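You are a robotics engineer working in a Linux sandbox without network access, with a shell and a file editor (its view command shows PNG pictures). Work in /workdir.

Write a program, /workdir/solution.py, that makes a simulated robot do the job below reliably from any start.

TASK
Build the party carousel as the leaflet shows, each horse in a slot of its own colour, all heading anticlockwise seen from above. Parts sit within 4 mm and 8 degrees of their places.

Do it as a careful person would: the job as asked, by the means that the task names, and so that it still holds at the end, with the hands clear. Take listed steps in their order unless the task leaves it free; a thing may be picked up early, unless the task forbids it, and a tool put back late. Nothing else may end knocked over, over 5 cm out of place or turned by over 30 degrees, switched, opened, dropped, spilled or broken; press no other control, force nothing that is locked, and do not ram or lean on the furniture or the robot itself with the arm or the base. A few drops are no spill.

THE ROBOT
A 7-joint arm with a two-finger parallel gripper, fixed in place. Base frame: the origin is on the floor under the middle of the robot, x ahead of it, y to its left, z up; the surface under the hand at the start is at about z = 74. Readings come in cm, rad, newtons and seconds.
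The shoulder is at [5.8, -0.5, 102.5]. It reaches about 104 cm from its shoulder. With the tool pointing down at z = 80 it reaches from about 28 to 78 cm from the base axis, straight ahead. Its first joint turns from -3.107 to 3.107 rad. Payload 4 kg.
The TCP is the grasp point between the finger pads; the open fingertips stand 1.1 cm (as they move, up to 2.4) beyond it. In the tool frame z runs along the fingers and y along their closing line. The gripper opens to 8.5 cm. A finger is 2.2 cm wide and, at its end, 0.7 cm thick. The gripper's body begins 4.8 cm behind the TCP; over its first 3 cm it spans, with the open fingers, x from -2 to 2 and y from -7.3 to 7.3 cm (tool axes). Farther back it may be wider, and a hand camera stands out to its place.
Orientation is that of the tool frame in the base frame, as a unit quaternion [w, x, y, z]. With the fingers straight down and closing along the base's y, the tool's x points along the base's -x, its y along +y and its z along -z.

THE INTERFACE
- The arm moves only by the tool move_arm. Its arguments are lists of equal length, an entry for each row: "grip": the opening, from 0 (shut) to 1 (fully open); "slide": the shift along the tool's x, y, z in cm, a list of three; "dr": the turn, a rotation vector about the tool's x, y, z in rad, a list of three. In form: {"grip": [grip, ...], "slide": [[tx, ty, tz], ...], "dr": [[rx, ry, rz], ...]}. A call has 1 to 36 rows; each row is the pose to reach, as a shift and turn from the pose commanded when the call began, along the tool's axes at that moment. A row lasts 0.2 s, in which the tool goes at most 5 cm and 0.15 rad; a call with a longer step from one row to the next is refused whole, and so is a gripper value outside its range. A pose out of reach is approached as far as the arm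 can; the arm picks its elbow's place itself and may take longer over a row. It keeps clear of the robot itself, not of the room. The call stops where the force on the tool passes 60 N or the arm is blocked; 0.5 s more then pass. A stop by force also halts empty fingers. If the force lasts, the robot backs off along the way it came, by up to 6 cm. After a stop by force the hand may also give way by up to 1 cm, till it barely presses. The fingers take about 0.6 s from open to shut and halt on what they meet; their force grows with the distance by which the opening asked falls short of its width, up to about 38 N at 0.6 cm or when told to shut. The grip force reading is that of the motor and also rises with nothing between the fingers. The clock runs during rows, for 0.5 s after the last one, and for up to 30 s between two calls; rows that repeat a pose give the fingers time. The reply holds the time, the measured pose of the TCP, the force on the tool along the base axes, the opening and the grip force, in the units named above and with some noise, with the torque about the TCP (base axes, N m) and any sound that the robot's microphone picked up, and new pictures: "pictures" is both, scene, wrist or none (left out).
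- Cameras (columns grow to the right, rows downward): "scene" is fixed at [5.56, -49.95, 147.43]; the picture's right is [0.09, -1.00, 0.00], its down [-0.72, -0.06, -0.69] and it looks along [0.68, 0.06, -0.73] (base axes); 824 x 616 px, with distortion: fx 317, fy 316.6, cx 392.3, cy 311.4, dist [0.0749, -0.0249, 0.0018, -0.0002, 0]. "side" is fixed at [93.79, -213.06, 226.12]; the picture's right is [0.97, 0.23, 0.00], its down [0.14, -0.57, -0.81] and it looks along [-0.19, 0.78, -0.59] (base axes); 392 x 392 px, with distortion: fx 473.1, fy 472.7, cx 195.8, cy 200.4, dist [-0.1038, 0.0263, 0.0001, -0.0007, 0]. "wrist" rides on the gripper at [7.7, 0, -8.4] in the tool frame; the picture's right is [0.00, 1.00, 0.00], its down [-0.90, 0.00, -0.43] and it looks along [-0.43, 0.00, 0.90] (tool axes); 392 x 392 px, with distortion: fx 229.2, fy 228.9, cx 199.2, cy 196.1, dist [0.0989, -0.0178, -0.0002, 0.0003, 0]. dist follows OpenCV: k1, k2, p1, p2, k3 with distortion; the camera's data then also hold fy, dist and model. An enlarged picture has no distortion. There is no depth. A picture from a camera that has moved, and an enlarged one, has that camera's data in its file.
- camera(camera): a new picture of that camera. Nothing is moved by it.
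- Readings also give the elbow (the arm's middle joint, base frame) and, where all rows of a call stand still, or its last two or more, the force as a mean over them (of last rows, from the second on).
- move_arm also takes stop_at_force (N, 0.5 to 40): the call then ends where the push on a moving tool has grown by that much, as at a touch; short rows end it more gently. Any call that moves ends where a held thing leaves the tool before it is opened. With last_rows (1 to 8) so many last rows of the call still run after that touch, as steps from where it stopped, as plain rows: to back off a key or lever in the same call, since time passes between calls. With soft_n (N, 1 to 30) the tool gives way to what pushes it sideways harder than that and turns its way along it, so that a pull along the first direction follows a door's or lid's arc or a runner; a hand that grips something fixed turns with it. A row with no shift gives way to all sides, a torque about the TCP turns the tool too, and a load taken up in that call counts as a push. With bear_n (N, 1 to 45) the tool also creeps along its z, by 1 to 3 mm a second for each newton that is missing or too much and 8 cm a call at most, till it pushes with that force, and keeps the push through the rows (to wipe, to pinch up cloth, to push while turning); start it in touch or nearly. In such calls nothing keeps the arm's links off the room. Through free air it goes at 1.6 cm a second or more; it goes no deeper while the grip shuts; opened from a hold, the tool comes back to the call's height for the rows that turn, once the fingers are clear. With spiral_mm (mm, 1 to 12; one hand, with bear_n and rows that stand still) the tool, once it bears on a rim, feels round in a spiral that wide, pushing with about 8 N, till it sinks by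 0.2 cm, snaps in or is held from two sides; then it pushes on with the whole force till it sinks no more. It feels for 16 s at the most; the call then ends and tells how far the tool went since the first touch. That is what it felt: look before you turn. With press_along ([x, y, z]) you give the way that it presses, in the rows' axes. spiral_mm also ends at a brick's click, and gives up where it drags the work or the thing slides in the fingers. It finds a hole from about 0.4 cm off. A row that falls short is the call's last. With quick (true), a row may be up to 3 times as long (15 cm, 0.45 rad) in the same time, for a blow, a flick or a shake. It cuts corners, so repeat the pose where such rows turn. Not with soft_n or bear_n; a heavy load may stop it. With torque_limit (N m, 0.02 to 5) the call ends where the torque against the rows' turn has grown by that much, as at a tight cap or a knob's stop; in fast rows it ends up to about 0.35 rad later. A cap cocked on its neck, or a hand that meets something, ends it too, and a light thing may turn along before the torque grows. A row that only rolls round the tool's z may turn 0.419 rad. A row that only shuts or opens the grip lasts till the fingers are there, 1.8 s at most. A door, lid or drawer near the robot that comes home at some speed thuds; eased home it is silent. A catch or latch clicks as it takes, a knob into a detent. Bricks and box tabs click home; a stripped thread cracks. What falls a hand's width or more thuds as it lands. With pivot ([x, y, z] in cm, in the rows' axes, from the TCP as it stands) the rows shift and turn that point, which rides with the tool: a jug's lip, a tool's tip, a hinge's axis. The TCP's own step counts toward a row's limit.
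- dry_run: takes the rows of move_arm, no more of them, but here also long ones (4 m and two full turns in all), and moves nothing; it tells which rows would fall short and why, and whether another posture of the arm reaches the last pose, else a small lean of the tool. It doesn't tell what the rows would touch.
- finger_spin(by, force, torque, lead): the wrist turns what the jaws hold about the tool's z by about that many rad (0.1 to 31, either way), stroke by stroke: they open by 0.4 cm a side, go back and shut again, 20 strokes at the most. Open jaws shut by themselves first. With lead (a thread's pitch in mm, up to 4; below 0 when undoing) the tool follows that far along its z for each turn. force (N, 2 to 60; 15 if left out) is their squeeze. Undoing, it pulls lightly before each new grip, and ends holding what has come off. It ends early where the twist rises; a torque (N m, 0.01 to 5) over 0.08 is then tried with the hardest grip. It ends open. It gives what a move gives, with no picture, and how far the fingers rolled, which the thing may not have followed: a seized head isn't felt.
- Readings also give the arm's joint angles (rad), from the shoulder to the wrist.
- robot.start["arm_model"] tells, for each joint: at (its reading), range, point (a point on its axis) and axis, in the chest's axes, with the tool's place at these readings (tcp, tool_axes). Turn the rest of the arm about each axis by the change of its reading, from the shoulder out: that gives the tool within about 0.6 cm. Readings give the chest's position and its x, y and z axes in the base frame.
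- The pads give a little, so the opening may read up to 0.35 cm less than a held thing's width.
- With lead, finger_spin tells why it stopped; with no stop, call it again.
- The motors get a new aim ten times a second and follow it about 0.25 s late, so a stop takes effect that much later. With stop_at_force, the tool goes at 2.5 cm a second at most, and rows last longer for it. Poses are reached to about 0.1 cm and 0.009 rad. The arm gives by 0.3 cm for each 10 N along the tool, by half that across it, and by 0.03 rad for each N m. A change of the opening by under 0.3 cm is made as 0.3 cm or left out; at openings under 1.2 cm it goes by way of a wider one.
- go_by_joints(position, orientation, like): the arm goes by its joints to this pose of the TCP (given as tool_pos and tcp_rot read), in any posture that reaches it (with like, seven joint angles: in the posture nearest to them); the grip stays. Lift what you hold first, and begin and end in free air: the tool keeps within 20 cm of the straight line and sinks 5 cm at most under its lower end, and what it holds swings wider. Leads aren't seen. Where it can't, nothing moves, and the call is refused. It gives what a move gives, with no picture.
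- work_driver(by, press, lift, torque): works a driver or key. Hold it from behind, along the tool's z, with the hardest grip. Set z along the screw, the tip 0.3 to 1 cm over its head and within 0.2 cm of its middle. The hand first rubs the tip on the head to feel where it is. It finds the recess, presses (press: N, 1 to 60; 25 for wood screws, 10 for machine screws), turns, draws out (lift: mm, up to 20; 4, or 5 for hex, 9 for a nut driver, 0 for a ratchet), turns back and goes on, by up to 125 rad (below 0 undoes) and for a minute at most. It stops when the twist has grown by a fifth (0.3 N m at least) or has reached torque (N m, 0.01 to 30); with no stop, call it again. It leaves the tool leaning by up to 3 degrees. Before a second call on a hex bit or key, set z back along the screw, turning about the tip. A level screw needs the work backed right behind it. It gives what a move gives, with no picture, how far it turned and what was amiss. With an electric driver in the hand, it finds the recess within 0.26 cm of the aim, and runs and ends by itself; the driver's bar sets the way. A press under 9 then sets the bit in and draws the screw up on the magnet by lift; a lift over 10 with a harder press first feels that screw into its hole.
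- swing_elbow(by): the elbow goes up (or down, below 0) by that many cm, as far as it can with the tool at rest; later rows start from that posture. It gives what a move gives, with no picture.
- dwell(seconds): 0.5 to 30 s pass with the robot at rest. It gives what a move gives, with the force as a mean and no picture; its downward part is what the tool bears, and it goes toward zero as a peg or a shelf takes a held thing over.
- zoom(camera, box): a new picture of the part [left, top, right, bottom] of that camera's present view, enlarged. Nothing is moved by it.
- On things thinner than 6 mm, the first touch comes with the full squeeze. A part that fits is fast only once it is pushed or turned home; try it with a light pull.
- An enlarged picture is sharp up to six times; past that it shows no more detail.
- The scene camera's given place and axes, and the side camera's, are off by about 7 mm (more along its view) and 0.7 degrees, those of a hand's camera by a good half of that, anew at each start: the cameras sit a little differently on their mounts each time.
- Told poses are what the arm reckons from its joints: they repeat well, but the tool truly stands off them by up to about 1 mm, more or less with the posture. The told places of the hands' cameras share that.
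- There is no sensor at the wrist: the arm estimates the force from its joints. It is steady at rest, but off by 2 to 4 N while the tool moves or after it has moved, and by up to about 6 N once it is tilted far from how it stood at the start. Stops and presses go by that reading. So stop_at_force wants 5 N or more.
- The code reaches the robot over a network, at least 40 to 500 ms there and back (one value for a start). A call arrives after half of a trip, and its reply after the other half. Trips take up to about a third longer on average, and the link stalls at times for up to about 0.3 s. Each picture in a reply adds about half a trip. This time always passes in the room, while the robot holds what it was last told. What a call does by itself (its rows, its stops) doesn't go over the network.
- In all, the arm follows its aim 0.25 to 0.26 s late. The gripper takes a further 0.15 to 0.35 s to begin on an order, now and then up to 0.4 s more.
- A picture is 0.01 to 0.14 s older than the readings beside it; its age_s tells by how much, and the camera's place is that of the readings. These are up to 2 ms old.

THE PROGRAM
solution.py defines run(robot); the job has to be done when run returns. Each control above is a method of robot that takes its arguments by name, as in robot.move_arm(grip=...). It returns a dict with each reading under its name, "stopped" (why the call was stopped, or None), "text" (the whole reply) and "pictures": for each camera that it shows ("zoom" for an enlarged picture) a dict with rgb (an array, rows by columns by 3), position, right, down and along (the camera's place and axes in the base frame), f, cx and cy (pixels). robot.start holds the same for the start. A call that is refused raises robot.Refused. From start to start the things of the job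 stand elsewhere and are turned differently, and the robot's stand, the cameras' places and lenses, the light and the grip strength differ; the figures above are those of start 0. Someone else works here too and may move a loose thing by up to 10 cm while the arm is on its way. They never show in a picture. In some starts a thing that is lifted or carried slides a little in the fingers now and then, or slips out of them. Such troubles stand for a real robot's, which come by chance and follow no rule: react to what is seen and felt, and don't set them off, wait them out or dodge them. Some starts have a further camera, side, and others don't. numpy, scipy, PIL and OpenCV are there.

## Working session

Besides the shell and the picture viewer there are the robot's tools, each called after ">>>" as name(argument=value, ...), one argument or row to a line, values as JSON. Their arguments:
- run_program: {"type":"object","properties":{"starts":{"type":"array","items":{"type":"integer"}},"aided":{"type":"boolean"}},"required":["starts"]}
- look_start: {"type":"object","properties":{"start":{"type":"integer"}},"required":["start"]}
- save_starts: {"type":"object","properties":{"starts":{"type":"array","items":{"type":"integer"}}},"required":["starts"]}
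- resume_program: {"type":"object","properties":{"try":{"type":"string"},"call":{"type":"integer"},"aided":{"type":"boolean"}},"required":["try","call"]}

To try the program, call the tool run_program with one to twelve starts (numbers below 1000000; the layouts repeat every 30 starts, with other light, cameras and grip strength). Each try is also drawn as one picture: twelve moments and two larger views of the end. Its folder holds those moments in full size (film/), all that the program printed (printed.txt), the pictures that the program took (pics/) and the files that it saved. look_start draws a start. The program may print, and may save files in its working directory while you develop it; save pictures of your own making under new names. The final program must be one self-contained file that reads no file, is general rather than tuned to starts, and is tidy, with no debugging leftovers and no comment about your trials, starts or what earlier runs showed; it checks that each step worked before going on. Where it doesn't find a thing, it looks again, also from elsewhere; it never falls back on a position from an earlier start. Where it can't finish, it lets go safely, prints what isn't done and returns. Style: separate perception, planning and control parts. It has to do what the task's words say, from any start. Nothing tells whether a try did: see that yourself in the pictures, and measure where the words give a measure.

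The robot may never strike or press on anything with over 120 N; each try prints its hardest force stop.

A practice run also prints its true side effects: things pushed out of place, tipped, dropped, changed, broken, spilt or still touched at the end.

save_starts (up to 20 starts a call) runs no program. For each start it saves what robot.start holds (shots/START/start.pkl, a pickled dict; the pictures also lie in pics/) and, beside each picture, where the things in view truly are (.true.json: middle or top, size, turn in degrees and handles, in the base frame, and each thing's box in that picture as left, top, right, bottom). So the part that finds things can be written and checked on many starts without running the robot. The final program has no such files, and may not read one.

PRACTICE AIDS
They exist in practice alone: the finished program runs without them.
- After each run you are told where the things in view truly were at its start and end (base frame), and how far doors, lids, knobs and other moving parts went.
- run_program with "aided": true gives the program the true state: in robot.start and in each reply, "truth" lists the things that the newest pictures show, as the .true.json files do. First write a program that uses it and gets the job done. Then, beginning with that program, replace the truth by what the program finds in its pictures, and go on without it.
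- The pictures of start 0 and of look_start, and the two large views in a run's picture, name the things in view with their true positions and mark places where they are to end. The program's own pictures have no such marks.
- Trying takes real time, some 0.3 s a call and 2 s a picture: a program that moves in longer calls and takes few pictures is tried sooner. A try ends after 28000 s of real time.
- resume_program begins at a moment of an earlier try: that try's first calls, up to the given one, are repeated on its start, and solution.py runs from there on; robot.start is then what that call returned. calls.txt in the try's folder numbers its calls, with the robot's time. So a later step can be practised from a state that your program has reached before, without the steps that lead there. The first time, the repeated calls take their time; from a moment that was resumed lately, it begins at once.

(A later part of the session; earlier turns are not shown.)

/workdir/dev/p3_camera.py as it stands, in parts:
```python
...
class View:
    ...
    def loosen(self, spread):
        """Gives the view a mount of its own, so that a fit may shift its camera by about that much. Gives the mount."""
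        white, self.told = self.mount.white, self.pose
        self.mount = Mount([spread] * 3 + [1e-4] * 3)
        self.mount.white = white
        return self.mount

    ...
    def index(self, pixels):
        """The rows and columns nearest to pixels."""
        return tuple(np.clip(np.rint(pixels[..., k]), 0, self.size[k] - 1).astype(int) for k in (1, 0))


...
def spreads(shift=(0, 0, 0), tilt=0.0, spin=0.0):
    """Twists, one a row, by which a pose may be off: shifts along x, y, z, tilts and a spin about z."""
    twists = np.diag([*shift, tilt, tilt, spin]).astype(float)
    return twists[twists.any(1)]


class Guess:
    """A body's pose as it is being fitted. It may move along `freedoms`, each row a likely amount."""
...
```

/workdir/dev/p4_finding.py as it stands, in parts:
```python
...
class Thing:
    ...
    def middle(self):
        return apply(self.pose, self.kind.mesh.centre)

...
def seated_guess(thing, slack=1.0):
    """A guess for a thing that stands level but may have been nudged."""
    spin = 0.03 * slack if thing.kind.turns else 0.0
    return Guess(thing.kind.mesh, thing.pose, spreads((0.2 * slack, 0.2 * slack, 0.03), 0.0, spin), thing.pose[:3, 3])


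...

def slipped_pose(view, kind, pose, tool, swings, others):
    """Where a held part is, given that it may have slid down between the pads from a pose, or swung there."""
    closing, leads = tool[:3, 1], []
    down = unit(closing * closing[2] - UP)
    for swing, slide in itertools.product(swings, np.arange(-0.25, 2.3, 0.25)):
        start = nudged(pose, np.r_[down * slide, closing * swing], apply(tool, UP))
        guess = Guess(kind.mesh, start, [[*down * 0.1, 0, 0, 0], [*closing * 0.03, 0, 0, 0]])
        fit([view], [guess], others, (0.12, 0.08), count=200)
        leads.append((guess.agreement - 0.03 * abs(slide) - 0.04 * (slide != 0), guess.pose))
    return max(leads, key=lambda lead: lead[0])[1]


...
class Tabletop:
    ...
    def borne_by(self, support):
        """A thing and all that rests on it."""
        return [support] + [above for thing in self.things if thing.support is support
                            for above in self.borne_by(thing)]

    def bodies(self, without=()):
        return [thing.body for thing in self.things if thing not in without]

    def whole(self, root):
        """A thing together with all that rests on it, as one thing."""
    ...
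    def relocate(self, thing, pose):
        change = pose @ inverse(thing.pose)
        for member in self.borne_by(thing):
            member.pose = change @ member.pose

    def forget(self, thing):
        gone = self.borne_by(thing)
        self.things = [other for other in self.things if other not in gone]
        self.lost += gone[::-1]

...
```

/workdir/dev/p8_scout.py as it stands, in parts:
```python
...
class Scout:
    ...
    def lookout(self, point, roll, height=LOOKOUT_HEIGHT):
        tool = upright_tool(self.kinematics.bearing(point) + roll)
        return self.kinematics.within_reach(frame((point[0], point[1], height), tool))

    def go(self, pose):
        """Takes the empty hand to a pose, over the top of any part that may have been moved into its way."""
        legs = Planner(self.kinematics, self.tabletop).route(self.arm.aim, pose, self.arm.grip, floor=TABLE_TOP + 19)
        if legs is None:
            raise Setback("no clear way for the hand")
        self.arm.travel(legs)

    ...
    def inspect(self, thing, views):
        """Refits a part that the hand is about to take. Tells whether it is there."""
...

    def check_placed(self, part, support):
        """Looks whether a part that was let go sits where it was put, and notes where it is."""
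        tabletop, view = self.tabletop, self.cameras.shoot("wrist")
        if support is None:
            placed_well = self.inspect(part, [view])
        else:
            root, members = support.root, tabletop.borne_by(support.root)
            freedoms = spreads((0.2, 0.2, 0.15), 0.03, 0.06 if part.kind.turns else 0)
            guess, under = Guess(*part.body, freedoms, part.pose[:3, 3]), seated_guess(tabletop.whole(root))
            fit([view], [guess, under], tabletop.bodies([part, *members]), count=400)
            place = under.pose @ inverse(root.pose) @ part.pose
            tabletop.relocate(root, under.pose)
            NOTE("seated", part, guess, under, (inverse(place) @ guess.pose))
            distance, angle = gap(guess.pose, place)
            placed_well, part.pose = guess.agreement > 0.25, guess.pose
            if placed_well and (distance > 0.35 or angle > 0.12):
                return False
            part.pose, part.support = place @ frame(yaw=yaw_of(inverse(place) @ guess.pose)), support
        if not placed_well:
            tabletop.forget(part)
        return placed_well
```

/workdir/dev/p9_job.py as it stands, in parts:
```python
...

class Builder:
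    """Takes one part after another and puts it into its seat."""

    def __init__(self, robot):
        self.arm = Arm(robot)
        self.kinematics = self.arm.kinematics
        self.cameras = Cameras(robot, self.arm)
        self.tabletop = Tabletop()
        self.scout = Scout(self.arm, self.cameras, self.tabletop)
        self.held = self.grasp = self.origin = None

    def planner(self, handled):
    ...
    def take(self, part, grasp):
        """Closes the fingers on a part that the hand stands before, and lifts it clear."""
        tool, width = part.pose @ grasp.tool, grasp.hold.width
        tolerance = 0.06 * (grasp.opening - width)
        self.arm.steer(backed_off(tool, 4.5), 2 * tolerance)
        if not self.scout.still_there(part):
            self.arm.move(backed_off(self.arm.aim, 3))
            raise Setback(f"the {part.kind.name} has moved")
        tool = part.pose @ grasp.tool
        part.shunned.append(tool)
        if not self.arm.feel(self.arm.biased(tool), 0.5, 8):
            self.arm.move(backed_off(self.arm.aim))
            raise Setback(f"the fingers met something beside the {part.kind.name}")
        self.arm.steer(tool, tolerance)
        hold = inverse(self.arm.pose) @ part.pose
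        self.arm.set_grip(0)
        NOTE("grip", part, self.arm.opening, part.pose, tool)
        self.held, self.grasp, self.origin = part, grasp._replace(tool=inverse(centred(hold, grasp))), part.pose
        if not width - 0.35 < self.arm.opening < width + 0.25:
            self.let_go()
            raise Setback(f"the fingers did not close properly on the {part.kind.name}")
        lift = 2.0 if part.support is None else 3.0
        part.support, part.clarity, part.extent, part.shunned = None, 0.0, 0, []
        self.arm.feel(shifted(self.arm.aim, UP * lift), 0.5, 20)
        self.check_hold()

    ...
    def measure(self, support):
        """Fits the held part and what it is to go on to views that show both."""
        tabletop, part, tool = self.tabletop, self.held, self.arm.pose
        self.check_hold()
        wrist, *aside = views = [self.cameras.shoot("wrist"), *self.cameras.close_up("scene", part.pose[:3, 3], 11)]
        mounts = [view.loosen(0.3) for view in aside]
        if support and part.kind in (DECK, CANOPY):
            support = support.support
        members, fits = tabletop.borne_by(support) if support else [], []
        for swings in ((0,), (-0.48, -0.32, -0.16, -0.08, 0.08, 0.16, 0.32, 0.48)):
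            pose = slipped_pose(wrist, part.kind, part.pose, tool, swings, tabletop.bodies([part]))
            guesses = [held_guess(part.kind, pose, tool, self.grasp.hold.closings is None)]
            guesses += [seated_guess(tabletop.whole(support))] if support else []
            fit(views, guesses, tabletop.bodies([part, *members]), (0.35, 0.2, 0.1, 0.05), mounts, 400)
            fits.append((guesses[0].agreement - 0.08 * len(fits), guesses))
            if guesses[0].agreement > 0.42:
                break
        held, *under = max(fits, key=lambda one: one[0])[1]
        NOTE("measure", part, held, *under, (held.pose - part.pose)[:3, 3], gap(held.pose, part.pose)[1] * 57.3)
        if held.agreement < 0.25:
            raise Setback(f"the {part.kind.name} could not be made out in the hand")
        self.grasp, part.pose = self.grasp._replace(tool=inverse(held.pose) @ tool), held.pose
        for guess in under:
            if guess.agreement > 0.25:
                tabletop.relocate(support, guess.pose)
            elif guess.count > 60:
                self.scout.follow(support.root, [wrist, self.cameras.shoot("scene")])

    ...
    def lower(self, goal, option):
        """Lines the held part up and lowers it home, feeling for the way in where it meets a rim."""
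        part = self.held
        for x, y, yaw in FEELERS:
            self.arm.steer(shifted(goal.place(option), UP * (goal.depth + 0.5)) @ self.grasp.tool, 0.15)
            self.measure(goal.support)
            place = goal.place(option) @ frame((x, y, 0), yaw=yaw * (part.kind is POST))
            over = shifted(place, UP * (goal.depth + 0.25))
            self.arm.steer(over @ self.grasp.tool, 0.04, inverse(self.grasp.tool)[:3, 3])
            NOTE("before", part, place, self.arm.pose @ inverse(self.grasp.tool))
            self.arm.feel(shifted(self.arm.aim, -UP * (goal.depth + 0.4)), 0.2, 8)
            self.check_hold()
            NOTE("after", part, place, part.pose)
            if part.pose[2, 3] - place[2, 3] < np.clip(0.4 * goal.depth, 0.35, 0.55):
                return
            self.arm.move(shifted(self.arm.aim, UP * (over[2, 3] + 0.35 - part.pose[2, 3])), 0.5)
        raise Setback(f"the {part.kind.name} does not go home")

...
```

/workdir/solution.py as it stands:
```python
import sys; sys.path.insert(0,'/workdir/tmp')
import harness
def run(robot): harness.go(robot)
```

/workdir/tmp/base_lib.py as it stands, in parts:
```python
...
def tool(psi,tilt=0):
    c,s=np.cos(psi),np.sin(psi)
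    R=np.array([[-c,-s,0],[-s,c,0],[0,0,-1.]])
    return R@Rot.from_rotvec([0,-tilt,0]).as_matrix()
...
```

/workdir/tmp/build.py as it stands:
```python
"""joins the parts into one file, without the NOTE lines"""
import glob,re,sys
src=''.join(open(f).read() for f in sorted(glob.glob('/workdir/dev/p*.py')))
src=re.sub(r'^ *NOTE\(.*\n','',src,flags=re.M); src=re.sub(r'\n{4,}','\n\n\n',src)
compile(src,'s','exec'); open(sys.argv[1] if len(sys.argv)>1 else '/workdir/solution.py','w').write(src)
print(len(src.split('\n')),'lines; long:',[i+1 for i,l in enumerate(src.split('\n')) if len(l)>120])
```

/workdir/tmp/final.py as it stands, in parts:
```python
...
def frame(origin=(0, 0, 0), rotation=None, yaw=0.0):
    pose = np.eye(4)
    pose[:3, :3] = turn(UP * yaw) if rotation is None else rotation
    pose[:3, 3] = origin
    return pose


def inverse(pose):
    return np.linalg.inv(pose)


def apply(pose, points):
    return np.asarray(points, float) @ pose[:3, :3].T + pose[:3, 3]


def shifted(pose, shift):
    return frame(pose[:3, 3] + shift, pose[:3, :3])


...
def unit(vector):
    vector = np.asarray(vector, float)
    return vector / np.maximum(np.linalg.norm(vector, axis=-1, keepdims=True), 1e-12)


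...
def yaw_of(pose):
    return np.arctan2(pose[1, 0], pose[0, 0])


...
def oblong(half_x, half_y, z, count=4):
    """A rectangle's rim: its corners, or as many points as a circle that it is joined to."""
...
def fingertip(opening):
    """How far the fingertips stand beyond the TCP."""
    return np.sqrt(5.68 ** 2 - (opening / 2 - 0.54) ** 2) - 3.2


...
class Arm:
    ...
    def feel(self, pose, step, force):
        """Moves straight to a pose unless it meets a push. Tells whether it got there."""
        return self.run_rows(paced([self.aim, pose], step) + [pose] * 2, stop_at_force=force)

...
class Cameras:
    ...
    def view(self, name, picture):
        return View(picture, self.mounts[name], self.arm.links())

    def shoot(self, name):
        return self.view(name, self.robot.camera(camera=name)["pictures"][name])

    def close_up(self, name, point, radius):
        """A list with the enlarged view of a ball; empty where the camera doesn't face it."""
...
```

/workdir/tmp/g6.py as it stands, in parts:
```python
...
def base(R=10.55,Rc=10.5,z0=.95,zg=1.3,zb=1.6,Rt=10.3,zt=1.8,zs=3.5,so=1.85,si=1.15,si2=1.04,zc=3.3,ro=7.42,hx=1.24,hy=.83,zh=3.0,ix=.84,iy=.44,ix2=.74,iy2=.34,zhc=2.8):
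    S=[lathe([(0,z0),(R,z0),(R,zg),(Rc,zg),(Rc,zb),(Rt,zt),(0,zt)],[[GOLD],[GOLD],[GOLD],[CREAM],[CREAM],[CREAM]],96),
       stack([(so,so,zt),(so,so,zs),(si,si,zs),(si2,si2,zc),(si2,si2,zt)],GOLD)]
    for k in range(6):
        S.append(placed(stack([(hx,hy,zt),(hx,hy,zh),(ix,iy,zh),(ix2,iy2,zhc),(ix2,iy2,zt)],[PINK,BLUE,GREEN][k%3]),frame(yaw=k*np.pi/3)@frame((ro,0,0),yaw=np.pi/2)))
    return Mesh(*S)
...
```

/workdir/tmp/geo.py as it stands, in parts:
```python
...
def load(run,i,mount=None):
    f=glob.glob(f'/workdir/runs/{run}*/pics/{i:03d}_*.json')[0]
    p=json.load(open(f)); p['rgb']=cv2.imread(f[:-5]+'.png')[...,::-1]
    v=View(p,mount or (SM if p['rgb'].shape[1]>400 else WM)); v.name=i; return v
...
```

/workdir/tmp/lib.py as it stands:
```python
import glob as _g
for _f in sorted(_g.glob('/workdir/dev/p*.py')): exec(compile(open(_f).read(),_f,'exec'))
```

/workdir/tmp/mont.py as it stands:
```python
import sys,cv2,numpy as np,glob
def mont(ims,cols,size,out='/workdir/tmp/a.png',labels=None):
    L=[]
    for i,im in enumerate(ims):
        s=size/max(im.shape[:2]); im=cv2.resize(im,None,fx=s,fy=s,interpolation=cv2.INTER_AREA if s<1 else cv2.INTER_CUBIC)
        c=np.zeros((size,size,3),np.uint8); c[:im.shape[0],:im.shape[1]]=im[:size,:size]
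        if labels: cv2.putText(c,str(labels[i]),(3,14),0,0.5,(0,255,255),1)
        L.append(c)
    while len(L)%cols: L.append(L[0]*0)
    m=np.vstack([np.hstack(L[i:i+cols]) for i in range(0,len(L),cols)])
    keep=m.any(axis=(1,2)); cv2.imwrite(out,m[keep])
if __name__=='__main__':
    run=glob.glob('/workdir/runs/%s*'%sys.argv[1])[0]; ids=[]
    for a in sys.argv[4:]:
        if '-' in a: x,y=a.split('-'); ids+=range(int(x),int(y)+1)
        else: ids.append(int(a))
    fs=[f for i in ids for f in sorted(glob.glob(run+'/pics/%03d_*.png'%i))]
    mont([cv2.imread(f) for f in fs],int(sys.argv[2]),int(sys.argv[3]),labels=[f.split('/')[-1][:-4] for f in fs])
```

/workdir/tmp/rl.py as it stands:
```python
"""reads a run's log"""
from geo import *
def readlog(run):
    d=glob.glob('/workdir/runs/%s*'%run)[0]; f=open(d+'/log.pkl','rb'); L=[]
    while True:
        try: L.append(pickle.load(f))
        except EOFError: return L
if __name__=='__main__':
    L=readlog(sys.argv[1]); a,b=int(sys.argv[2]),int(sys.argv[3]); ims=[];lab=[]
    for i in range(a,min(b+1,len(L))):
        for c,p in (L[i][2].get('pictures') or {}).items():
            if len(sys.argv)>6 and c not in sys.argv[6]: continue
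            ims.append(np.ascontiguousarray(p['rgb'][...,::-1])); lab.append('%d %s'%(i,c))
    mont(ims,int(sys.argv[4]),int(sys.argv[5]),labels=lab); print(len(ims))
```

```bash
cd /workdir && python3 - <<'E'
import re
def sub(f,a,b):
    s=open(f).read(); assert s.count(a)==1,(f,a,s.count(a)); open(f,'w').write(s.replace(a,b))
sub('dev/p4_finding.py','''def slipped_pose(view, kind, pose, tool, swings, others):
    """Where a held part is, given that it may have slid down between the pads from a pose, or swung there."""
    closing, leads = tool[:3, 1], []
    down = unit(closing * closing[2] - UP)
    for swing, slide in itertools.product(swings, np.arange(-0.25, 2.3, 0.25)):''','''def slipped_pose(view, kind, pose, tool, most, swings, others):
    """Where a held part is, given that it may have slid down between the pads by up to `most`, or swung there."""
    closing, leads = tool[:3, 1], []
    down = unit(closing * closing[2] - UP)
    for swing, slide in itertools.product(swings, np.arange(-0.25, max(most, 0.1), 0.25)):''')
sub('dev/p9_job.py','''        for swings in ((0,), (-0.48, -0.32, -0.16, -0.08, 0.08, 0.16, 0.32, 0.48)):
            pose = slipped_pose(wrist, part.kind, part.pose, tool, swings, tabletop.bodies([part]))''','''        for swings in ((0,), (-0.48, -0.32, -0.16, -0.08, 0.08, 0.16, 0.32, 0.48)):
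            pose = slipped_pose(wrist, part.kind, part.pose, tool, overlap(self.grasp), swings, tabletop.bodies([part]))''')
sub('dev/p9_job.py','''class Builder:''','''def overlap(grasp):
    """How far a part could slide along its axis before its hold leaves the pads."""
    tips = apply(grasp.tool, oblong(1.1, 0, fingertip(grasp.hold.width)))
    return min(grasp.hold.high - tips[:, 2].min() - 0.1, 2.3)


class Builder:''')
sub('dev/p9_job.py','''        self.held = self.grasp = self.origin = None
''','''        self.held = self.grasp = self.first_grasp = self.origin = None
''')
sub('dev/p9_job.py','''        if not width - 0.35 < self.arm.opening''','''        self.first_grasp = self.grasp
        if not width - 0.35 < self.arm.opening''')
sub('dev/p9_job.py','''            self.arm.feel(shifted(self.arm.aim, -UP * (goal.depth + 0.4)), 0.2, 8)
''','''            slid = (self.arm.pose @ (inverse(self.first_grasp.tool) - inverse(self.grasp.tool)))[2, 3]
            self.arm.feel(shifted(self.arm.aim, -UP * (goal.depth + 0.4 + max(slid, 0))), 0.2, 8)
''')
s=open('dev/p8_scout.py').read()
i=s.index('    def check_placed')
s=s[:i]+'''    def fit_placed(self, part, support):
        """Fits a part that was let go, and what bears it. Gives the part's guess and where it ought to be."""
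        tabletop, root = self.tabletop, support.root
        _, *aside = views = [self.cameras.shoot("wrist"), *self.cameras.close_up("scene", part.middle, 11)]
        freedoms = spreads((0.2, 0.2, 0.15), 0.03, 0.06 if part.kind.turns else 0)
        guess, under = Guess(*part.body, freedoms, part.pose[:3, 3]), seated_guess(tabletop.whole(root))
        fit(views, [guess, under], tabletop.bodies([part, *tabletop.borne_by(root)]),
            mounts=[view.loosen(0.3) for view in aside], count=400)
        NOTE("seated", part, guess, under, (inverse(under.pose @ inverse(root.pose) @ part.pose) @ guess.pose))
        return guess, under.pose

    def check_placed(self, part, support):
        """Looks whether a part that was let go sits where it was put, if need be from several sides."""
        for roll in (None, 0.8, 3.1, 5.4):
            if roll is not None:
                self.go(self.lookout(part.middle, roll, part.middle[2] + 14))
            if support is None:
                if self.inspect(part, [self.cameras.shoot("wrist")]):
                    return True
                break
            guess, root_pose = self.fit_placed(part, support)
            place = root_pose @ inverse(support.root.pose) @ part.pose
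            distance, angle = gap(guess.pose, place)
            if guess.agreement > 0.25 and guess.count > 40 and distance < 0.35 and angle < 0.12:
                self.tabletop.relocate(support.root, root_pose)
                part.pose, part.support = place @ frame(yaw=yaw_of(inverse(place) @ guess.pose)), support
                return True
        self.tabletop.forget(part)
        return False
'''
open('dev/p8_scout.py','w').write(s)
E
grep -h ' seated ' runs/015_start*/notes.txt | sed -E 's/^#[0-9]+ t[0-9]+ c[0-9]+ seated //' | python3 -c "
import sys,re,collections,numpy as np
D=collections.defaultdict(list)
for l in sys.stdin:
    k=l.split('<')[0].strip(); a=re.findall(r'<(\d\.\d\d) n(\d+)',l); v=re.findall(r'\[([^\]]*)\]',l)
    t=np.array(v[-2].split(),float); r=np.array(v[-1].split(),float)
    D[k].append((float(a[0][0]),int(a[0][1]),float(a[1][0]),np.linalg.norm(t),np.linalg.norm(r)))
for k,v in D.items():
    v=np.array(v); print(k,len(v),'min',v.min(0).round(2),'med',np.median(v,0).round(2),'max',v.max(0).round(2))
"; cat tmp/geo.py | head -80
```

```text
column 10 min [6.90e-01 1.02e+02 6.80e-01 2.00e-02 1.00e-01] med [7.30e-01 1.49e+02 7.00e-01 7.00e-02 2.00e-01] max [8.80e-01 1.72e+02 8.40e-01 1.10e-01 5.10e-01]
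pink horse 20 min [5.70e-01 1.35e+02 6.50e-01 2.00e-02 1.40e-01] med [6.80e-01 1.44e+02 7.60e-01 4.00e-02 4.40e-01] max [7.60e-01 1.61e+02 8.40e-01 8.00e-02 3.01e+00]
blue horse 20 min [6.1e-01 6.4e+01 6.2e-01 4.0e-02 1.4e-01] med [7.00e-01 1.42e+02 7.10e-01 7.00e-02 5.30e-01] max [9.30e-01 1.59e+02 8.80e-01 1.20e-01 3.20e+00]
green horse 20 min [7.10e-01 1.37e+02 6.00e-01 2.00e-02 1.40e-01] med [8.00e-01 1.46e+02 7.00e-01 7.00e-02 5.10e-01] max [8.90e-01 1.62e+02 8.20e-01 1.00e-01 2.31e+00]
deck 10 min [5.80e-01 2.86e+02 5.70e-01 2.00e-02 1.40e-01] med [7.20e-01 2.95e+02 7.80e-01 3.00e-02 2.20e-01] max [8.00e-01 3.06e+02 1.00e+00 1.00e-01 5.40e-01]
jar 40 min [5.50e-01 1.03e+02 5.10e-01 3.00e-02 1.00e-01] med [8.30e-01 1.28e+02 6.80e-01 9.00e-02 6.30e-01] max [  0.9  150.     0.79   0.16   3.03]
post 10 min [6.80e-01 1.07e+02 4.80e-01 3.00e-02 1.70e-01] med [8.200e-01 1.515e+02 5.600e-01 8.000e-02 3.500e-01] max [9.40e-01 1.82e+02 7.70e-01 1.10e-01 6.60e-01]
canopy 10 min [8.50e-01 3.03e+02 3.70e-01 3.00e-02 1.40e-01] med [9.10e-01 3.07e+02 5.20e-01 8.00e-02 3.30e-01] max [9.50e-01 3.11e+02 6.30e-01 1.00e-01 1.42e+00]
flag 10 min [0.0e+00 1.3e+01 3.3e-01 1.0e-02 2.2e-01] med [8.20e-01 3.05e+01 7.80e-01 3.00e-02 5.00e-01] max [ 0.96 85.    0.85  0.11  6.21]
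import sys,json,glob,pickle
sys.path.insert(0,'/workdir/tmp')
from lib import *
from mont import mont
WM=Mount([.4,.4,.6,.008,.008,.008]); SM=Mount([.7,.7,1.1,.013,.013,.013])
def load(run,i,mount=None):
    f=glob.glob(f'/workdir/runs/{run}*/pics/{i:03d}_*.json')[0]
    p=json.load(open(f)); p['rgb']=cv2.imread(f[:-5]+'.png')[...,::-1]
    v=View(p,mount or (SM if p['rgb'].shape[1]>400 else WM)); v.name=i; return v
TAB=(Mesh(block(150,150,70,74,TABLE)),np.eye(4))
def draw(view,bodies,others=(),k=2):
    im=cv2.resize(view.rgb[...,::-1].clip(0,255).astype(np.uint8),None,fx=k,fy=k,interpolation=cv2.INTER_CUBIC)
    for m,T in bodies:
        L=outline(view,m,T,[b for b in list(bodies)+list(others) if b[1] is not T],900)
        for u in view.project(apply(T,L.points)): cv2.circle(im,tuple(np.rint(((u+.5)*k-.5)*16).astype(int)),14,(0,255,0),-1,cv2.LINE_AA,4)
    return im
def rectify(view,T,xr,yr,res=100,plane='xz',off=0):
    a,b=np.meshgrid(np.arange(xr[0],xr[1],1/res),np.arange(yr[1],yr[0],-1/res))
    P=np.stack([a,0*a+off,b] if plane=='xz' else [a,b,0*a+off],-1)
    im=cv2.remap(view.rgb,view.project(apply(T,P)).astype(np.float32),None,cv2.INTER_CUBIC)[...,::-1].clip(0,255).astype(np.uint8).copy()
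    for x in np.arange(np.ceil(xr[0]),xr[1]): cv2.line(im,(int((x-xr[0])*res),0),(int((x-xr[0])*res),9999),(255,255,255),1); cv2.putText(im,'%g'%x,(int((x-xr[0])*res)+2,30),0,.5,(0,255,255))
    for y in np.arange(np.ceil(yr[0]),yr[1]): cv2.line(im,(0,int((yr[1]-y)*res)),(9999,int((yr[1]-y)*res)),(255,255,255),1); cv2.putText(im,'%g'%y,(2,int((yr[1]-y)*res)-2),0,.5,(0,255,255))
    return im
def geofit(build,D,free,views,guesses,mounts=(),reaches=(.5,.3,.2,.1,.05,.04,.03),others=(TAB,),count=900):
    """joint fit of dims and poses; guesses share the mesh"""
    D=dict(D)
    for reach in reaches:
        mesh=build(**D)
        for g in guesses: g.mesh=mesh
        pairs=fit(views,guesses,list(others),reaches=(reach,),mounts=mounts,count=count)
        E=mesh.edges; d=E[:,1]-E[:,0]
        dE={k:(build(**{**D,k:D[k]+1e-3}).edges-E)/1e-3 for k in free}
        unk=[(g.amounts,np.ones(len(g.amounts))) for g in guesses]+[(m.twist,m.spread) for m in mounts]
        rows=[]
        for v,g,M,size,mv in pairs:
            t=np.clip(((M.points[:,None]-E[None,:,0])*d).sum(2)/(d*d).sum(1),0,1)
            dist=np.linalg.norm(E[None,:,0]+t[...,None]*d-M.points[:,None],axis=2); i=dist.argmin(1); t=t[np.arange(len(i)),i][:,None]
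            e=misfit(v,M,g.pose); J=[]
            for k in free:
                dp=dE[k][i,0]*(1-t)+dE[k][i,1]*t
                J.append((misfit(v,M._replace(points=M.points+dp*1e-3),g.pose)-e)*1e3*0.3)
            for vals,sc in unk:
                for j in range(len(vals)):
                    vals[j]+=1e-3*sc[j]; J.append((misfit(v,M,g.pose)-e)*1e3); vals[j]-=1e-3*sc[j]
            rows.append((e,np.array(J).T,M.weights/(1+(0.02/size)**2),size))
        x=np.zeros(rows[0][1].shape[1]); x0=np.concatenate([np.zeros(len(free))]+[v/s for v,s in unk])
        for share in (.8,.6,.4,.3,.25):
            N=np.eye(len(x)); b=-x0.copy()
            for e,J,w,size in rows:
                w=w/(1+((e+J@x)/max(.7,share*reach/size))**2)**2; N+=J.T@(J*w[:,None]); b-=J.T@(e*w)
            x=np.linalg.solve(N,b)
        for j,k in enumerate(free): D[k]+=x[j]*0.3
        j=len(free)
        for vals,sc in unk: vals+=x[j:j+len(vals)]*sc; j+=len(vals)
    sd=np.sqrt(np.diag(np.linalg.inv(N)))*0.3
    print(', '.join(f'{k}={D[k]:.3f}({sd[j]*1000:.0f})' for j,k in enumerate(free)))
    for g in guesses: g.mesh=build(**D); print(' pose',g.pose[:3,3].round(3),round(np.degrees(yaw_of(g.pose)),2),'lean',round(np.degrees(lean_of(g.pose)),2),'agree',round(g.agreement,2))
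    for m in mounts: print(' mount',m.twist.round(4))
    print(' med px',[round(float(np.median(np.abs(e[w>0.05]))),2) for e,J,w,s in rows if (w>0.05).any()])
    return D
```

```bash
cd /workdir && python3 tmp/build.py && python3 -c "import solution"
```

```text
1938 lines; long: [287, 1193]
```

>>> run_program(
  starts=[51,52,53,54,55,56,58,59],
)

```text
start 51: the program ran to its end; ended at 636 s after 369 calls; force stops 0; side effects: none; picture: runs/016_start51/film.png
truly, at the start (base frame, cm): carousel base middle [45.3, 24.0, 75.8], turned -45.0 degrees; pink horse middle [22.7, 41.4, 79.6], turned -44.0 degrees; blue horse middle [11.7, 43.1, 79.6], turned -44.0 degrees; green horse middle [24.6, 30.5, 79.6], turned -44.0 degrees; pink horse middle [29.1, 35.0, 79.6], turned -44.0 degrees; blue horse middle [16.2, 47.7, 79.6], turned -44.0 degrees; green horse middle [18.2, 36.8, 79.6], turned -44.0 degrees; striped column middle [69.2, 31.2, 81.0], turned 89.0 degrees; carousel deck middle [62.3, 1.1, 74.9], turned -115.0 degrees; favour jar middle [18.5, 64.2, 76.1], turned -156.0 degrees; favour jar middle [32.0, 55.3, 76.1], turned 47.0 degrees; favour jar middle [23.4, 53.6, 76.1], turned -120.0 degrees; favour jar middle [6.0, 51.8, 76.1], turned 86.0 degrees; upper post middle [78.9, 27.1, 77.4], turned -126.0 degrees; striped canopy middle [37.1, 44.9, 76.2], turned -45.0 degrees; carousel flag middle [84.5, 14.8, 77.0], turned 16.0 degrees
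truly, at the end (base frame, cm): carousel base middle [45.3, 24.0, 75.8], turned -45.0 degrees; pink horse middle [50.5, 18.8, 80.4], turned 45.0 degrees; blue horse middle [38.1, 22.2, 80.4], turned -75.0 degrees; green horse middle [43.4, 17.2, 80.4], turned -15.0 degrees; pink horse middle [40.1, 29.3, 80.4], turned -135.0 degrees; blue horse middle [52.4, 25.9, 80.4], turned 104.0 degrees; green horse middle [47.2, 31.2, 80.4], turned 165.0 degrees; striped column middle [45.3, 24.0, 82.8], turned 135.0 degrees; carousel deck middle [45.3, 24.0, 86.8], turned -45.0 degrees; favour jar middle [45.3, 30.5, 88.4], turned 159.0 degrees; favour jar middle [45.3, 17.6, 88.4], turned 3.0 degrees; favour jar middle [51.7, 24.0, 88.4], turned -164.0 degrees; favour jar middle [39.0, 24.1, 88.4], turned 27.0 degrees; upper post middle [45.2, 24.0, 91.2], turned 135.0 degrees; striped canopy middle [45.2, 24.0, 94.2], turned -45.0 degrees; carousel flag middle [45.9, 23.4, 98.2], turned -45.0 degrees
Setback: the post has moved.
Setback: the post was not where it had been.
The carousel is built.

start 52: the program ran to its end; ended at 570 s after 356 calls; force stops 0; side effects: none; picture: runs/016_start52/film.png
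truly, at the start (base frame, cm): carousel base middle [54.9, 18.4, 75.8], turned -45.0 degrees; pink horse middle [34.1, 38.2, 79.6], turned -45.0 degrees; blue horse middle [23.2, 39.9, 79.6], turned -45.0 degrees; green horse middle [36.1, 27.3, 79.6], turned -45.0 degrees; pink horse middle [40.5, 31.8, 79.6], turned -45.0 degrees; blue horse middle [27.7, 44.5, 79.6], turned -45.0 degrees; green horse middle [29.6, 33.6, 79.6], turned -45.0 degrees; striped column middle [64.0, 35.8, 81.0], turned -58.0 degrees; carousel deck middle [72.0, -3.9, 74.9], turned -166.0 degrees; favour jar middle [35.2, 56.5, 76.1], turned -37.0 degrees; favour jar middle [38.7, 63.5, 76.1], turned -26.0 degrees; favour jar middle [16.4, 45.2, 76.1], turned -1.0 degrees; favour jar middle [43.8, 55.1, 76.1], turned 158.0 degrees; upper post middle [93.4, 13.9, 77.4], turned 38.0 degrees; striped canopy middle [48.8, 42.3, 76.2], turned -28.0 degrees; carousel flag middle [72.3, 29.7, 77.0], turned 14.0 degrees
truly, at the end (base frame, cm): carousel base middle [54.9, 18.4, 75.8], turned -45.0 degrees; pink horse middle [60.1, 13.2, 80.4], turned 45.0 degrees; blue horse middle [47.8, 16.5, 80.4], turned -75.0 degrees; green horse middle [53.0, 11.0, 80.4], turned -15.0 degrees; pink horse middle [49.7, 23.6, 80.4], turned -135.0 degrees; striped column middle [54.9, 18.4, 82.8], turned -45.0 degrees; carousel deck middle [55.0, 18.4, 86.8], turned -135.0 degrees; favour jar middle [54.9, 11.9, 88.4], turned -80.0 degrees; favour jar middle [61.4, 18.3, 88.4], turned -70.0 degrees; favour jar middle [55.0, 24.7, 88.4], turned -45.0 degrees; favour jar middle [48.7, 18.3, 88.4], turned 172.0 degrees; upper post middle [54.9, 18.4, 91.2], turned 135.0 degrees; striped canopy middle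 [54.9, 18.4, 94.2], turned -45.0 degrees; carousel flag middle [55.5, 17.8, 98.2], turned -45.0 degrees; column holder middle [78.8, 16.6, 75.1], turned -45.0 degrees
The carousel is built.

start 53: the program ran to its end; ended at 248 s after 119 calls; force stops 0; side effects: none; picture: runs/016_start53/film.png
truly, at the start (base frame, cm): carousel base middle [46.6, 18.8, 75.8], turned 49.0 degrees; pink horse middle [24.8, 38.1, 79.6], turned -41.0 degrees; blue horse middle [13.8, 39.2, 79.6], turned -41.0 degrees; green horse middle [27.4, 27.4, 79.6], turned -41.0 degrees; pink horse middle [31.6, 32.2, 79.6], turned -41.0 degrees; blue horse middle [18.0, 44.0, 79.6], turned -41.0 degrees; green horse middle [20.6, 33.3, 79.6], turned -41.0 degrees; striped column middle [63.3, 39.3, 81.0], turned 155.0 degrees; carousel deck middle [63.5, 0.6, 74.9], turned -44.0 degrees; favour jar middle [15.8, 60.1, 76.1], turned 172.0 degrees; favour jar middle [36.0, 63.2, 76.1], turned -93.0 degrees; favour jar middle [33.1, 55.8, 76.1], turned -88.0 degrees; favour jar middle [27.3, 50.4, 76.1], turned 151.0 degrees; upper post middle [84.3, 16.8, 77.4], turned 108.0 degrees; striped canopy middle [39.6, 45.2, 76.2], turned -42.0 degrees; carousel flag middle [62.6, 29.1, 77.0], turned 57.0 degrees
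truly, at the end (base frame, cm): carousel base middle [46.6, 18.8, 75.8], turned 49.0 degrees; pink horse middle [33.9, 22.9, 74.3], turned -172.0 degrees; blue horse middle [44.2, 25.8, 80.4], turned -161.0 degrees; green horse middle [39.2, 19.8, 80.4], turned -101.0 degrees; pink horse middle [51.5, 24.3, 80.4], turned 139.0 degrees; blue horse middle [18.0, 44.0, 79.6], turned -41.0 degrees; green horse middle [20.6, 33.3, 79.6], turned -41.0 degrees; striped column middle [46.6, 18.8, 82.8], turned 139.0 degrees; carousel deck middle [63.5, 0.6, 74.9], turned -44.0 degrees; favour jar middle [15.8, 60.1, 76.1], turned 172.0 degrees; favour jar middle [36.0, 63.2, 76.1], turned -93.0 degrees; favour jar middle [33.1, 55.8, 76.1], turned -88.0 degrees; favour jar middle [27.3, 50.4, 76.1], turned 151.0 degrees; upper post middle [84.3, 16.8, 77.4], turned 108.0 degrees; striped canopy middle [39.6, 45.2, 76.2], turned -42.0 degrees; carousel flag middle [62.6, 29.1, 77.0], turned 57.0 degrees
Setback: the pink horse slipped out of the fingers.
Setback: no pink horse can be taken.
Setback: no pink horse can be taken.
Setback: no pink horse can be taken.
Setback: no pink horse can be taken.
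Setback: no pink horse can be taken.
Setback: no pink horse can be taken.
Not done: pink horse on the base, blue horse on the base, green horse on the base, deck on the column, jar on the deck, jar on the deck, jar on the deck, jar on the deck, post on the column, canopy on the post, flag on the canopy.

start 54: the program ran to its end; ended at 657 s after 366 calls; force stops 0; side effects: none; picture: runs/016_start54/film.png
truly, at the start (base frame, cm): carousel base middle [46.9, 18.0, 75.8], turned -51.0 degrees; pink horse middle [26.8, 38.3, 79.6], turned -48.0 degrees; blue horse middle [16.0, 40.8, 79.6], turned -48.0 degrees; green horse middle [28.0, 27.4, 79.6], turned -48.0 degrees; pink horse middle [32.8, 31.6, 79.6], turned -48.0 degrees; blue horse middle [20.8, 45.1, 79.6], turned -48.0 degrees; green horse middle [22.0, 34.1, 79.6], turned -48.0 degrees; striped column middle [88.5, 22.4, 81.0], turned 160.0 degrees; carousel deck middle [65.5, 0.2, 74.9], turned -135.0 degrees; favour jar middle [29.5, 56.4, 76.1], turned 156.0 degrees; favour jar middle [21.5, 61.2, 76.1], turned 98.0 degrees; favour jar middle [27.7, 47.4, 76.1], turned 31.0 degrees; favour jar middle [5.7, 50.5, 76.1], turned 93.0 degrees; upper post middle [80.7, 20.6, 77.4], turned -59.0 degrees; striped canopy middle [41.9, 41.9, 76.2], turned -41.0 degrees; carousel flag middle [67.7, 32.1, 77.0], turned 16.0 degrees
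truly, at the end (base frame, cm): carousel base middle [46.9, 18.0, 75.8], turned -51.0 degrees; blue horse middle [39.5, 16.9, 80.4], turned -81.0 degrees; pink horse middle [42.2, 23.8, 80.4], turned -141.0 degrees; blue horse middle [54.2, 19.2, 80.4], turned 99.0 degrees; green horse middle [49.6, 24.9, 80.4], turned 159.0 degrees; carousel deck middle [46.9, 18.1, 86.8], turned -52.0 degrees; favour jar middle [46.1, 11.8, 88.4], turned 110.0 degrees; favour jar middle [47.6, 24.3, 88.4], turned 51.0 degrees; favour jar middle [53.3, 17.3, 88.4], turned -20.0 degrees; favour jar middle [40.6, 18.8, 88.4], turned 28.0 degrees; striped canopy middle [46.8, 18.0, 94.2], turned -51.0 degrees; carousel flag middle [47.3, 17.2, 98.2], turned -52.0 degrees; column holder middle [71.8, 16.6, 75.1], turned -45.0 degrees
Setback: the jar has moved.
Setback: the jar was not where it had been.
The carousel is built.

start 55: the program ran to its end; ended at 694 s after 383 calls; force stops 0; side effects: none; picture: runs/016_start55/film.png
truly, at the start (base frame, cm): carousel base middle [52.4, 19.0, 75.8], turned -136.0 degrees; pink horse middle [33.3, 38.2, 79.6], turned -41.0 degrees; blue horse middle [22.3, 39.2, 79.6], turned -41.0 degrees; green horse middle [36.0, 27.5, 79.6], turned -41.0 degrees; pink horse middle [40.2, 32.4, 79.6], turned -41.0 degrees; blue horse middle [26.5, 44.1, 79.6], turned -41.0 degrees; green horse middle [29.2, 33.3, 79.6], turned -41.0 degrees; striped column middle [67.3, 34.0, 81.0], turned 102.0 degrees; carousel deck middle [70.2, 2.8, 74.9], turned -129.0 degrees; favour jar middle [36.9, 46.0, 76.1], turned -5.0 degrees; favour jar middle [39.5, 55.4, 76.1], turned -148.0 degrees; favour jar middle [14.0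, 51.1, 76.1], turned -138.0 degrees; favour jar middle [50.6, 54.5, 76.1], turned 33.0 degrees; upper post middle [80.8, 29.0, 77.4], turned -28.0 degrees; striped canopy middle [47.7, 41.4, 76.2], turned -45.0 degrees; carousel flag middle [86.9, 23.2, 77.0], turned -29.0 degrees
truly, at the end (base frame, cm): carousel base middle [52.4, 19.0, 75.8], turned -136.0 degrees; pink horse middle [57.7, 24.2, 80.4], turned 134.0 degrees; blue horse middle [50.6, 26.2, 80.4], turned -166.0 degrees; green horse middle [59.5, 17.0, 80.4], turned 74.0 degrees; pink horse middle [47.1, 13.9, 80.4], turned -46.0 degrees; green horse middle [45.3, 21.1, 80.4], turned -106.0 degrees; striped column middle [52.4, 19.0, 82.8], turned 134.0 degrees; carousel deck middle [52.4, 19.0, 86.8], turned -136.0 degrees; favour jar middle [52.3, 12.7, 88.4], turned -51.0 degrees; favour jar middle [46.1, 19.3, 88.4], turned 166.0 degrees; favour jar middle [52.6, 25.6, 88.4], turned 177.0 degrees; favour jar middle [58.8, 18.9, 88.4], turned 2.0 degrees; upper post middle [52.3, 19.0, 91.2], turned -136.0 degrees; striped canopy middle [52.3, 19.0, 94.2], turned -46.0 degrees; carousel flag middle [53.0, 19.7, 98.2], turned 44.0 degrees; column holder middle [78.8, 16.6, 75.1], turned -45.0 degrees
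The carousel is built.

start 56: the program ran to its end; ended at 649 s after 380 calls; force stops 0; side effects: none; picture: runs/016_start56/film.png
truly, at the start (base frame, cm): carousel base middle [43.8, 10.5, 75.8], turned -3.0 degrees; pink horse middle [39.4, 37.2, 79.6], turned -95.0 degrees; blue horse middle [33.9, 46.8, 79.6], turned -95.0 degrees; green horse middle [32.1, 28.9, 79.6], turned -95.0 degrees; pink horse middle [38.5, 28.2, 79.6], turned -95.0 degrees; blue horse middle [40.2, 46.2, 79.6], turned -95.0 degrees; green horse middle [33.0, 37.8, 79.6], turned -95.0 degrees; striped column middle [66.6, 5.7, 81.0], turned 104.0 degrees; carousel deck middle [40.5, -18.6, 74.9], turned 3.0 degrees; favour jar middle [43.0, 60.0, 76.1], turned 87.0 degrees; favour jar middle [48.4, 43.3, 76.1], turned 150.0 degrees; favour jar middle [52.7, 61.0, 76.1], turned 166.0 degrees; favour jar middle [48.3, 50.9, 76.1], turned 135.0 degrees; upper post middle [62.4, -26.4, 77.4], turned 46.0 degrees; striped canopy middle [53.1, 31.9, 76.2], turned -97.0 degrees; carousel flag middle [69.5, -7.5, 77.0], turned -105.0 degrees
truly, at the end (base frame, cm): carousel base middle [43.8, 10.5, 75.8], turned -3.0 degrees; pink horse middle [51.2, 10.1, 80.4], turned 87.0 degrees; blue horse middle [39.7, 4.3, 80.4], turned -34.0 degrees; green horse middle [47.1, 3.9, 80.4], turned 27.0 degrees; pink horse middle [36.4, 10.9, 80.4], turned -93.0 degrees; blue horse middle [47.8, 16.7, 80.4], turned 147.0 degrees; green horse middle [40.5, 17.1, 80.4], turned -153.0 degrees; striped column middle [43.8, 10.5, 82.8], turned 87.0 degrees; carousel deck middle [43.8, 10.5, 86.8], turned 87.0 degrees; favour jar middle [39.1, 6.1, 88.4], turned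 7.0 degrees; favour jar middle [39.6, 15.1, 88.4], turned 132.0 degrees; favour jar middle [48.6, 14.7, 88.4], turned 133.0 degrees; favour jar middle [48.1, 5.7, 88.4], turned 88.0 degrees; upper post middle [43.7, 10.5, 91.2], turned 177.0 degrees; striped canopy middle [43.7, 10.5, 94.2], turned -94.0 degrees; carousel flag middle [44.6, 10.5, 98.2], turned -2.0 degrees
Setback: the base is not where it seemed to be.
Setback: the jar was not where it had been.
The carousel is built.

start 58: the program ran to its end; ended at 609 s after 362 calls; force stops 0; side effects: none; picture: runs/016_start58/film.png
truly, at the start (base frame, cm): carousel base middle [46.2, 2.9, 75.8], turned -89.0 degrees; pink horse middle [46.3, 32.3, 79.6], turned -81.0 degrees; blue horse middle [38.5, 40.1, 79.6], turned -81.0 degrees; green horse middle [41.4, 22.4, 79.6], turned -81.0 degrees; pink horse middle [47.7, 23.4, 79.6], turned -81.0 degrees; blue horse middle [44.8, 41.2, 79.6], turned -81.0 degrees; green horse middle [40.0, 31.2, 79.6], turned -81.0 degrees; striped column middle [72.3, -8.0, 81.0], turned 143.0 degrees; carousel deck middle [46.7, -21.4, 74.9], turned -85.0 degrees; favour jar middle [48.7, 50.9, 76.1], turned 33.0 degrees; favour jar middle [54.9, 57.5, 76.1], turned 150.0 degrees; favour jar middle [54.2, 41.2, 76.1], turned -78.0 degrees; favour jar middle [41.3, 49.6, 76.1], turned -142.0 degrees; upper post middle [67.0, 0.2, 77.4], turned 177.0 degrees; striped canopy middle [59.7, 27.7, 76.2], turned -88.0 degrees; carousel flag middle [75.8, -15.8, 77.0], turned 34.0 degrees
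truly, at the end (base frame, cm): carousel base middle [46.2, 2.9, 75.8], turned -89.0 degrees; blue horse middle [39.7, 6.5, 80.4], turned -119.0 degrees; pink horse middle [46.0, 10.3, 80.4], turned -179.0 degrees; striped column middle [46.2, 3.0, 82.8], turned -180.0 degrees; carousel deck middle [46.2, 3.0, 86.8], turned -90.0 degrees; favour jar middle [41.6, -1.5, 88.4], turned -26.0 degrees; favour jar middle [50.8, -1.4, 88.4], turned 57.0 degrees; favour jar middle [41.7, 7.5, 88.4], turned -61.0 degrees; favour jar middle [50.6, 7.5, 88.4], turned 173.0 degrees; striped canopy middle [46.1, 2.9, 94.2], turned -90.0 degrees; carousel flag middle [46.1, 3.9, 98.2], turned 91.0 degrees; column holder middle [62.5, -14.0, 75.1], turned -90.0 degrees
Setback: the jar was not where it had been.
The carousel is built.

start 59: the program ran to its end; ended at 626 s after 353 calls; force stops 0; side effects: none; picture: runs/016_start59/film.png
truly, at the start (base frame, cm): carousel base middle [39.8, -19.5, 75.8], turned 87.0 degrees; pink horse middle [39.5, 7.1, 79.6], turned -87.0 degrees; blue horse middle [32.7, 15.8, 79.6], turned -87.0 degrees; green horse middle [33.5, -2.2, 79.6], turned -87.0 degrees; pink horse middle [39.9, -1.9, 79.6], turned -87.0 degrees; blue horse middle [39.0, 16.1, 79.6], turned -87.0 degrees; green horse middle [33.1, 6.8, 79.6], turned -87.0 degrees; striped column middle [59.2, -28.3, 81.0], turned 146.0 degrees; carousel deck middle [41.8, -46.0, 74.9], turned -93.0 degrees; favour jar middle [41.2, 28.4, 76.1], turned 99.0 degrees; favour jar middle [47.6, 24.3, 76.1], turned -143.0 degrees; favour jar middle [55.8, 17.5, 76.1], turned -69.0 degrees; favour jar middle [64.3, 18.9, 76.1], turned 39.0 degrees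; upper post middle [63.6, -57.1, 77.4], turned 166.0 degrees; striped canopy middle [54.2, 5.2, 76.2], turned -94.0 degrees; carousel flag middle [65.9, -48.2, 77.0], turned 141.0 degrees
truly, at the end (base frame, cm): carousel base middle [39.8, -19.5, 75.8], turned 87.0 degrees; pink horse middle [39.3, -26.8, 80.4], turned -3.0 degrees; blue horse middle [33.6, -15.4, 80.4], turned -124.0 degrees; green horse middle [33.2, -22.8, 80.4], turned -64.0 degrees; pink horse middle [40.2, -12.1, 80.4], turned 176.0 degrees; blue horse middle [45.9, -23.5, 80.4], turned 57.0 degrees; green horse middle [46.4, -16.2, 80.4], turned 117.0 degrees; striped column middle [39.8, -19.5, 82.8], turned 177.0 degrees; carousel deck middle [39.8, -19.5, 86.8], turned -3.0 degrees; favour jar middle [34.9, -23.8, 88.4], turned 23.0 degrees; favour jar middle [44.5, -15.2, 88.4], turned 168.0 degrees; favour jar middle [44.0, -24.2, 88.4], turned -165.0 degrees; favour jar middle [35.5, -14.7, 88.4], turned -11.0 degrees; upper post middle [39.9, -19.4, 91.2], turned -93.0 degrees; striped canopy middle [39.9, -19.4, 94.2], turned -138.0 degrees; carousel flag middle [39.9, -18.4, 98.2], turned 87.0 degrees
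The carousel is built.
```

```bash
cd /workdir && cp solution.py tmp/fallback_016.py && cat > tmp/lean.py <<'E'
import sys; sys.path.insert(0,'/workdir/tmp')
from rl import *
import os
for d in sorted(sum([glob.glob('/workdir/runs/%s*'%r) for r in sys.argv[1:]],[])):
    L=readlog(os.path.basename(d)+'/../'+os.path.basename(d)) if False else None
    f=open(d+'/log.pkl','rb'); H={}; base=None; i=-1
    while True:
        try: n,kw,r=pickle.load(f); i+=1
        except EOFError: break
        for t in r.get('truth') or []:
            if t['name']=='carousel base': base=t
        for t in r.get('truth') or []:
            if 'horse' in t['name'] and 'holder' not in t['name'] and base and abs(t['centre'][2]-80.4)<0.15:
                v=np.array(t['centre'][:2])-base['centre'][:2]
                if abs(np.linalg.norm(v)-7.4)<1:
                    k=int(round((np.degrees(np.arctan2(v[1],v[0]))-base['yaw'])/60))%6
                    rec=(round(np.linalg.norm(v)-7.4,1)+0.0,t.get('tilt',0))
                    if not H.get(k) or H[k][-1][2]!=rec[1] or abs(H[k][-1][1]-rec[0])>0.15: H.setdefault(k,[]).append((i,*map(float,rec)))
    print(os.path.basename(d),[v for v in H.values() if any(abs(x[1])>0.15 or x[2]>1 for x in v)])
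E
python3 tmp/lean.py 014 015; grep -h 'seated.*horse' runs/01[45]*/notes.txt | awk '{print}' | python3 -c "
import sys,re,numpy as np
for l in sys.stdin:
    v=re.findall(r'\[([^\]]*)\]',l); r=np.array(v[-1].split(),float)
    if np.linalg.norm(r)>1.5: print(l.strip()[:200])
"
```

```text
014_start13 [[(68, 0.1, 1.0), (69, -0.3, 4.0)], [(146, -0.1, 1.0), (147, -0.2, 3.0)]]
014_start14 [[(76, 0.0, 0.0), (77, 0.3, 4.0)]]
014_start16 [[(96, -0.1, 1.0), (97, 0.3, 4.0)]]
014_start17 []
014_start18 [[(72, 0.2, 1.0), (73, 0.0, 0.0), (74, 0.0, 1.0), (75, 0.0, 0.0), (76, -0.1, 1.0), (92, 0.0, 0.0)]]
014_start4 []
014_start5 [[(123, 0.0, 1.0), (124, -0.2, 4.0)]]
014_start6 []
014_start7 []
014_start9 [[(136, 0.1, 0.0), (137, -0.3, 4.0)]]
015_start10 [[(169, -0.1, 0.0), (170, 0.2, 3.0)]]
015_start11 [[(78, 0.0, 0.0), (79, -0.3, 4.0)], [(121, 0.0, 0.0), (122, 0.2, 3.0)]]
015_start12 []
015_start14 [[(55, -0.1, 0.0), (56, 0.2, 4.0)]]
015_start15 []
015_start18 []
015_start19 []
015_start20 []
015_start5 [[(104, 0.0, 0.0), (105, -0.1, 1.0), (106, 0.2, 1.0), (108, 0.0, 1.0), (110, 0.0, 0.0), (111, 0.1, 1.0), (112, 0.0, 0.0), (113, 0.1, 1.0), (124, 0.0, 0.0)], [(172, -0.1, 0.0), (173, 0.0, 1.0), (174, -0.2, 1.0), (193, 0.0, 1.0), (194, -0.1, 0.0)]]
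015_start8 []
#71 t154 c27 seated pink horse <0.58 n149 [ 0.09 -0.02 -0.08  1.61  1.9  -0.24]> <0.76 n222 [ 0.    0.05 -0.    0.    0.   -0.08]> [-0.    0.11 -0.07][-2.5 -0.2 -0.2]
#149 t278 c31 seated blue horse <0.74 n142 [-0.08 -0.02 -0.03  0.53 -2.01  0.24]> <0.75 n151 [-0.03 -0.03 -0.01  0.    0.    0.12]> [ 0.01  0.04 -0.02][-2.1  0.   0.1]
#79 t158 c20 seated blue horse <0.70 n148 [-0.01 -0.03 -0.01  0.86 -1.98 -0.31]> <0.70 n206 [ 0.12 -0.03  0.01  0.    0.   -0.08]> [-0.04 -0.12 -0.02][ 2.2  0.1 -0.2]
#99 t214 c31 seated green horse <0.85 n158 [-0.06 -0.07 -0.01  1.97 -0.55  0.04]> <0.69 n196 [ 0.01  0.01 -0.    0.    0.    0.08]> [-0.05 -0.09 -0.  ][ 2. -0. -0.]
#126 t230 c29 seated pink horse <0.51 n147 [-0.01  0.13 -0.06 -1.76 -1.57  0.55]> <0.76 n203 [0.06 0.04 0.   0.   0.   0.12]> [-0.01  0.12 -0.06][-2.4  0.   0.4]
#139 t268 c25 seated blue horse <0.86 n140 [-0.03  0.03 -0.01 -1.7  -2.44  0.07]> <0.88 n145 [-0.02  0.01 -0.01  0.    0.    0.07]> [ 0.    0.03 -0.  ][-3. -0. -0.]
#172 t306 c24 seated green horse <0.89 n162 [ 0.03  0.02 -0.02 -2.19  0.85  0.11]> <0.62 n187 [ 0.04 -0.   -0.    0.    0.    0.13]> [ 0.   -0.01 -0.02][ 2.3  0.2 -0. ]
#81 t154 c18 seated blue horse <0.69 n149 [ 0.    0.04 -0.06 -0.87  3.13 -0.02]> <0.84 n199 [-0.03 -0.   -0.    0.    0.   -0.13]> [-0.02  0.04 -0.06][-3.2 -0.1  0.1]
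#124 t216 c21 seated pink horse <0.73 n161 [-0.01 -0.08  0.01  1.46  1.76 -0.46]> <0.71 n189 [-0.02 -0.04 -0.    0.    0.   -0.03]> [-0.01 -0.04  0.01][ 2.3  0.2 -0.4]
#58 t122 c17 seated pink horse <0.73 n157 [-0.03  0.06  0.03 -1.77 -2.42 -0.3 ]> <0.77 n220 [-0.05 -0.    0.    0.    0.   -0.11]> [-0.05 -0.02  0.03][ 3.   0.1 -0.2]
```

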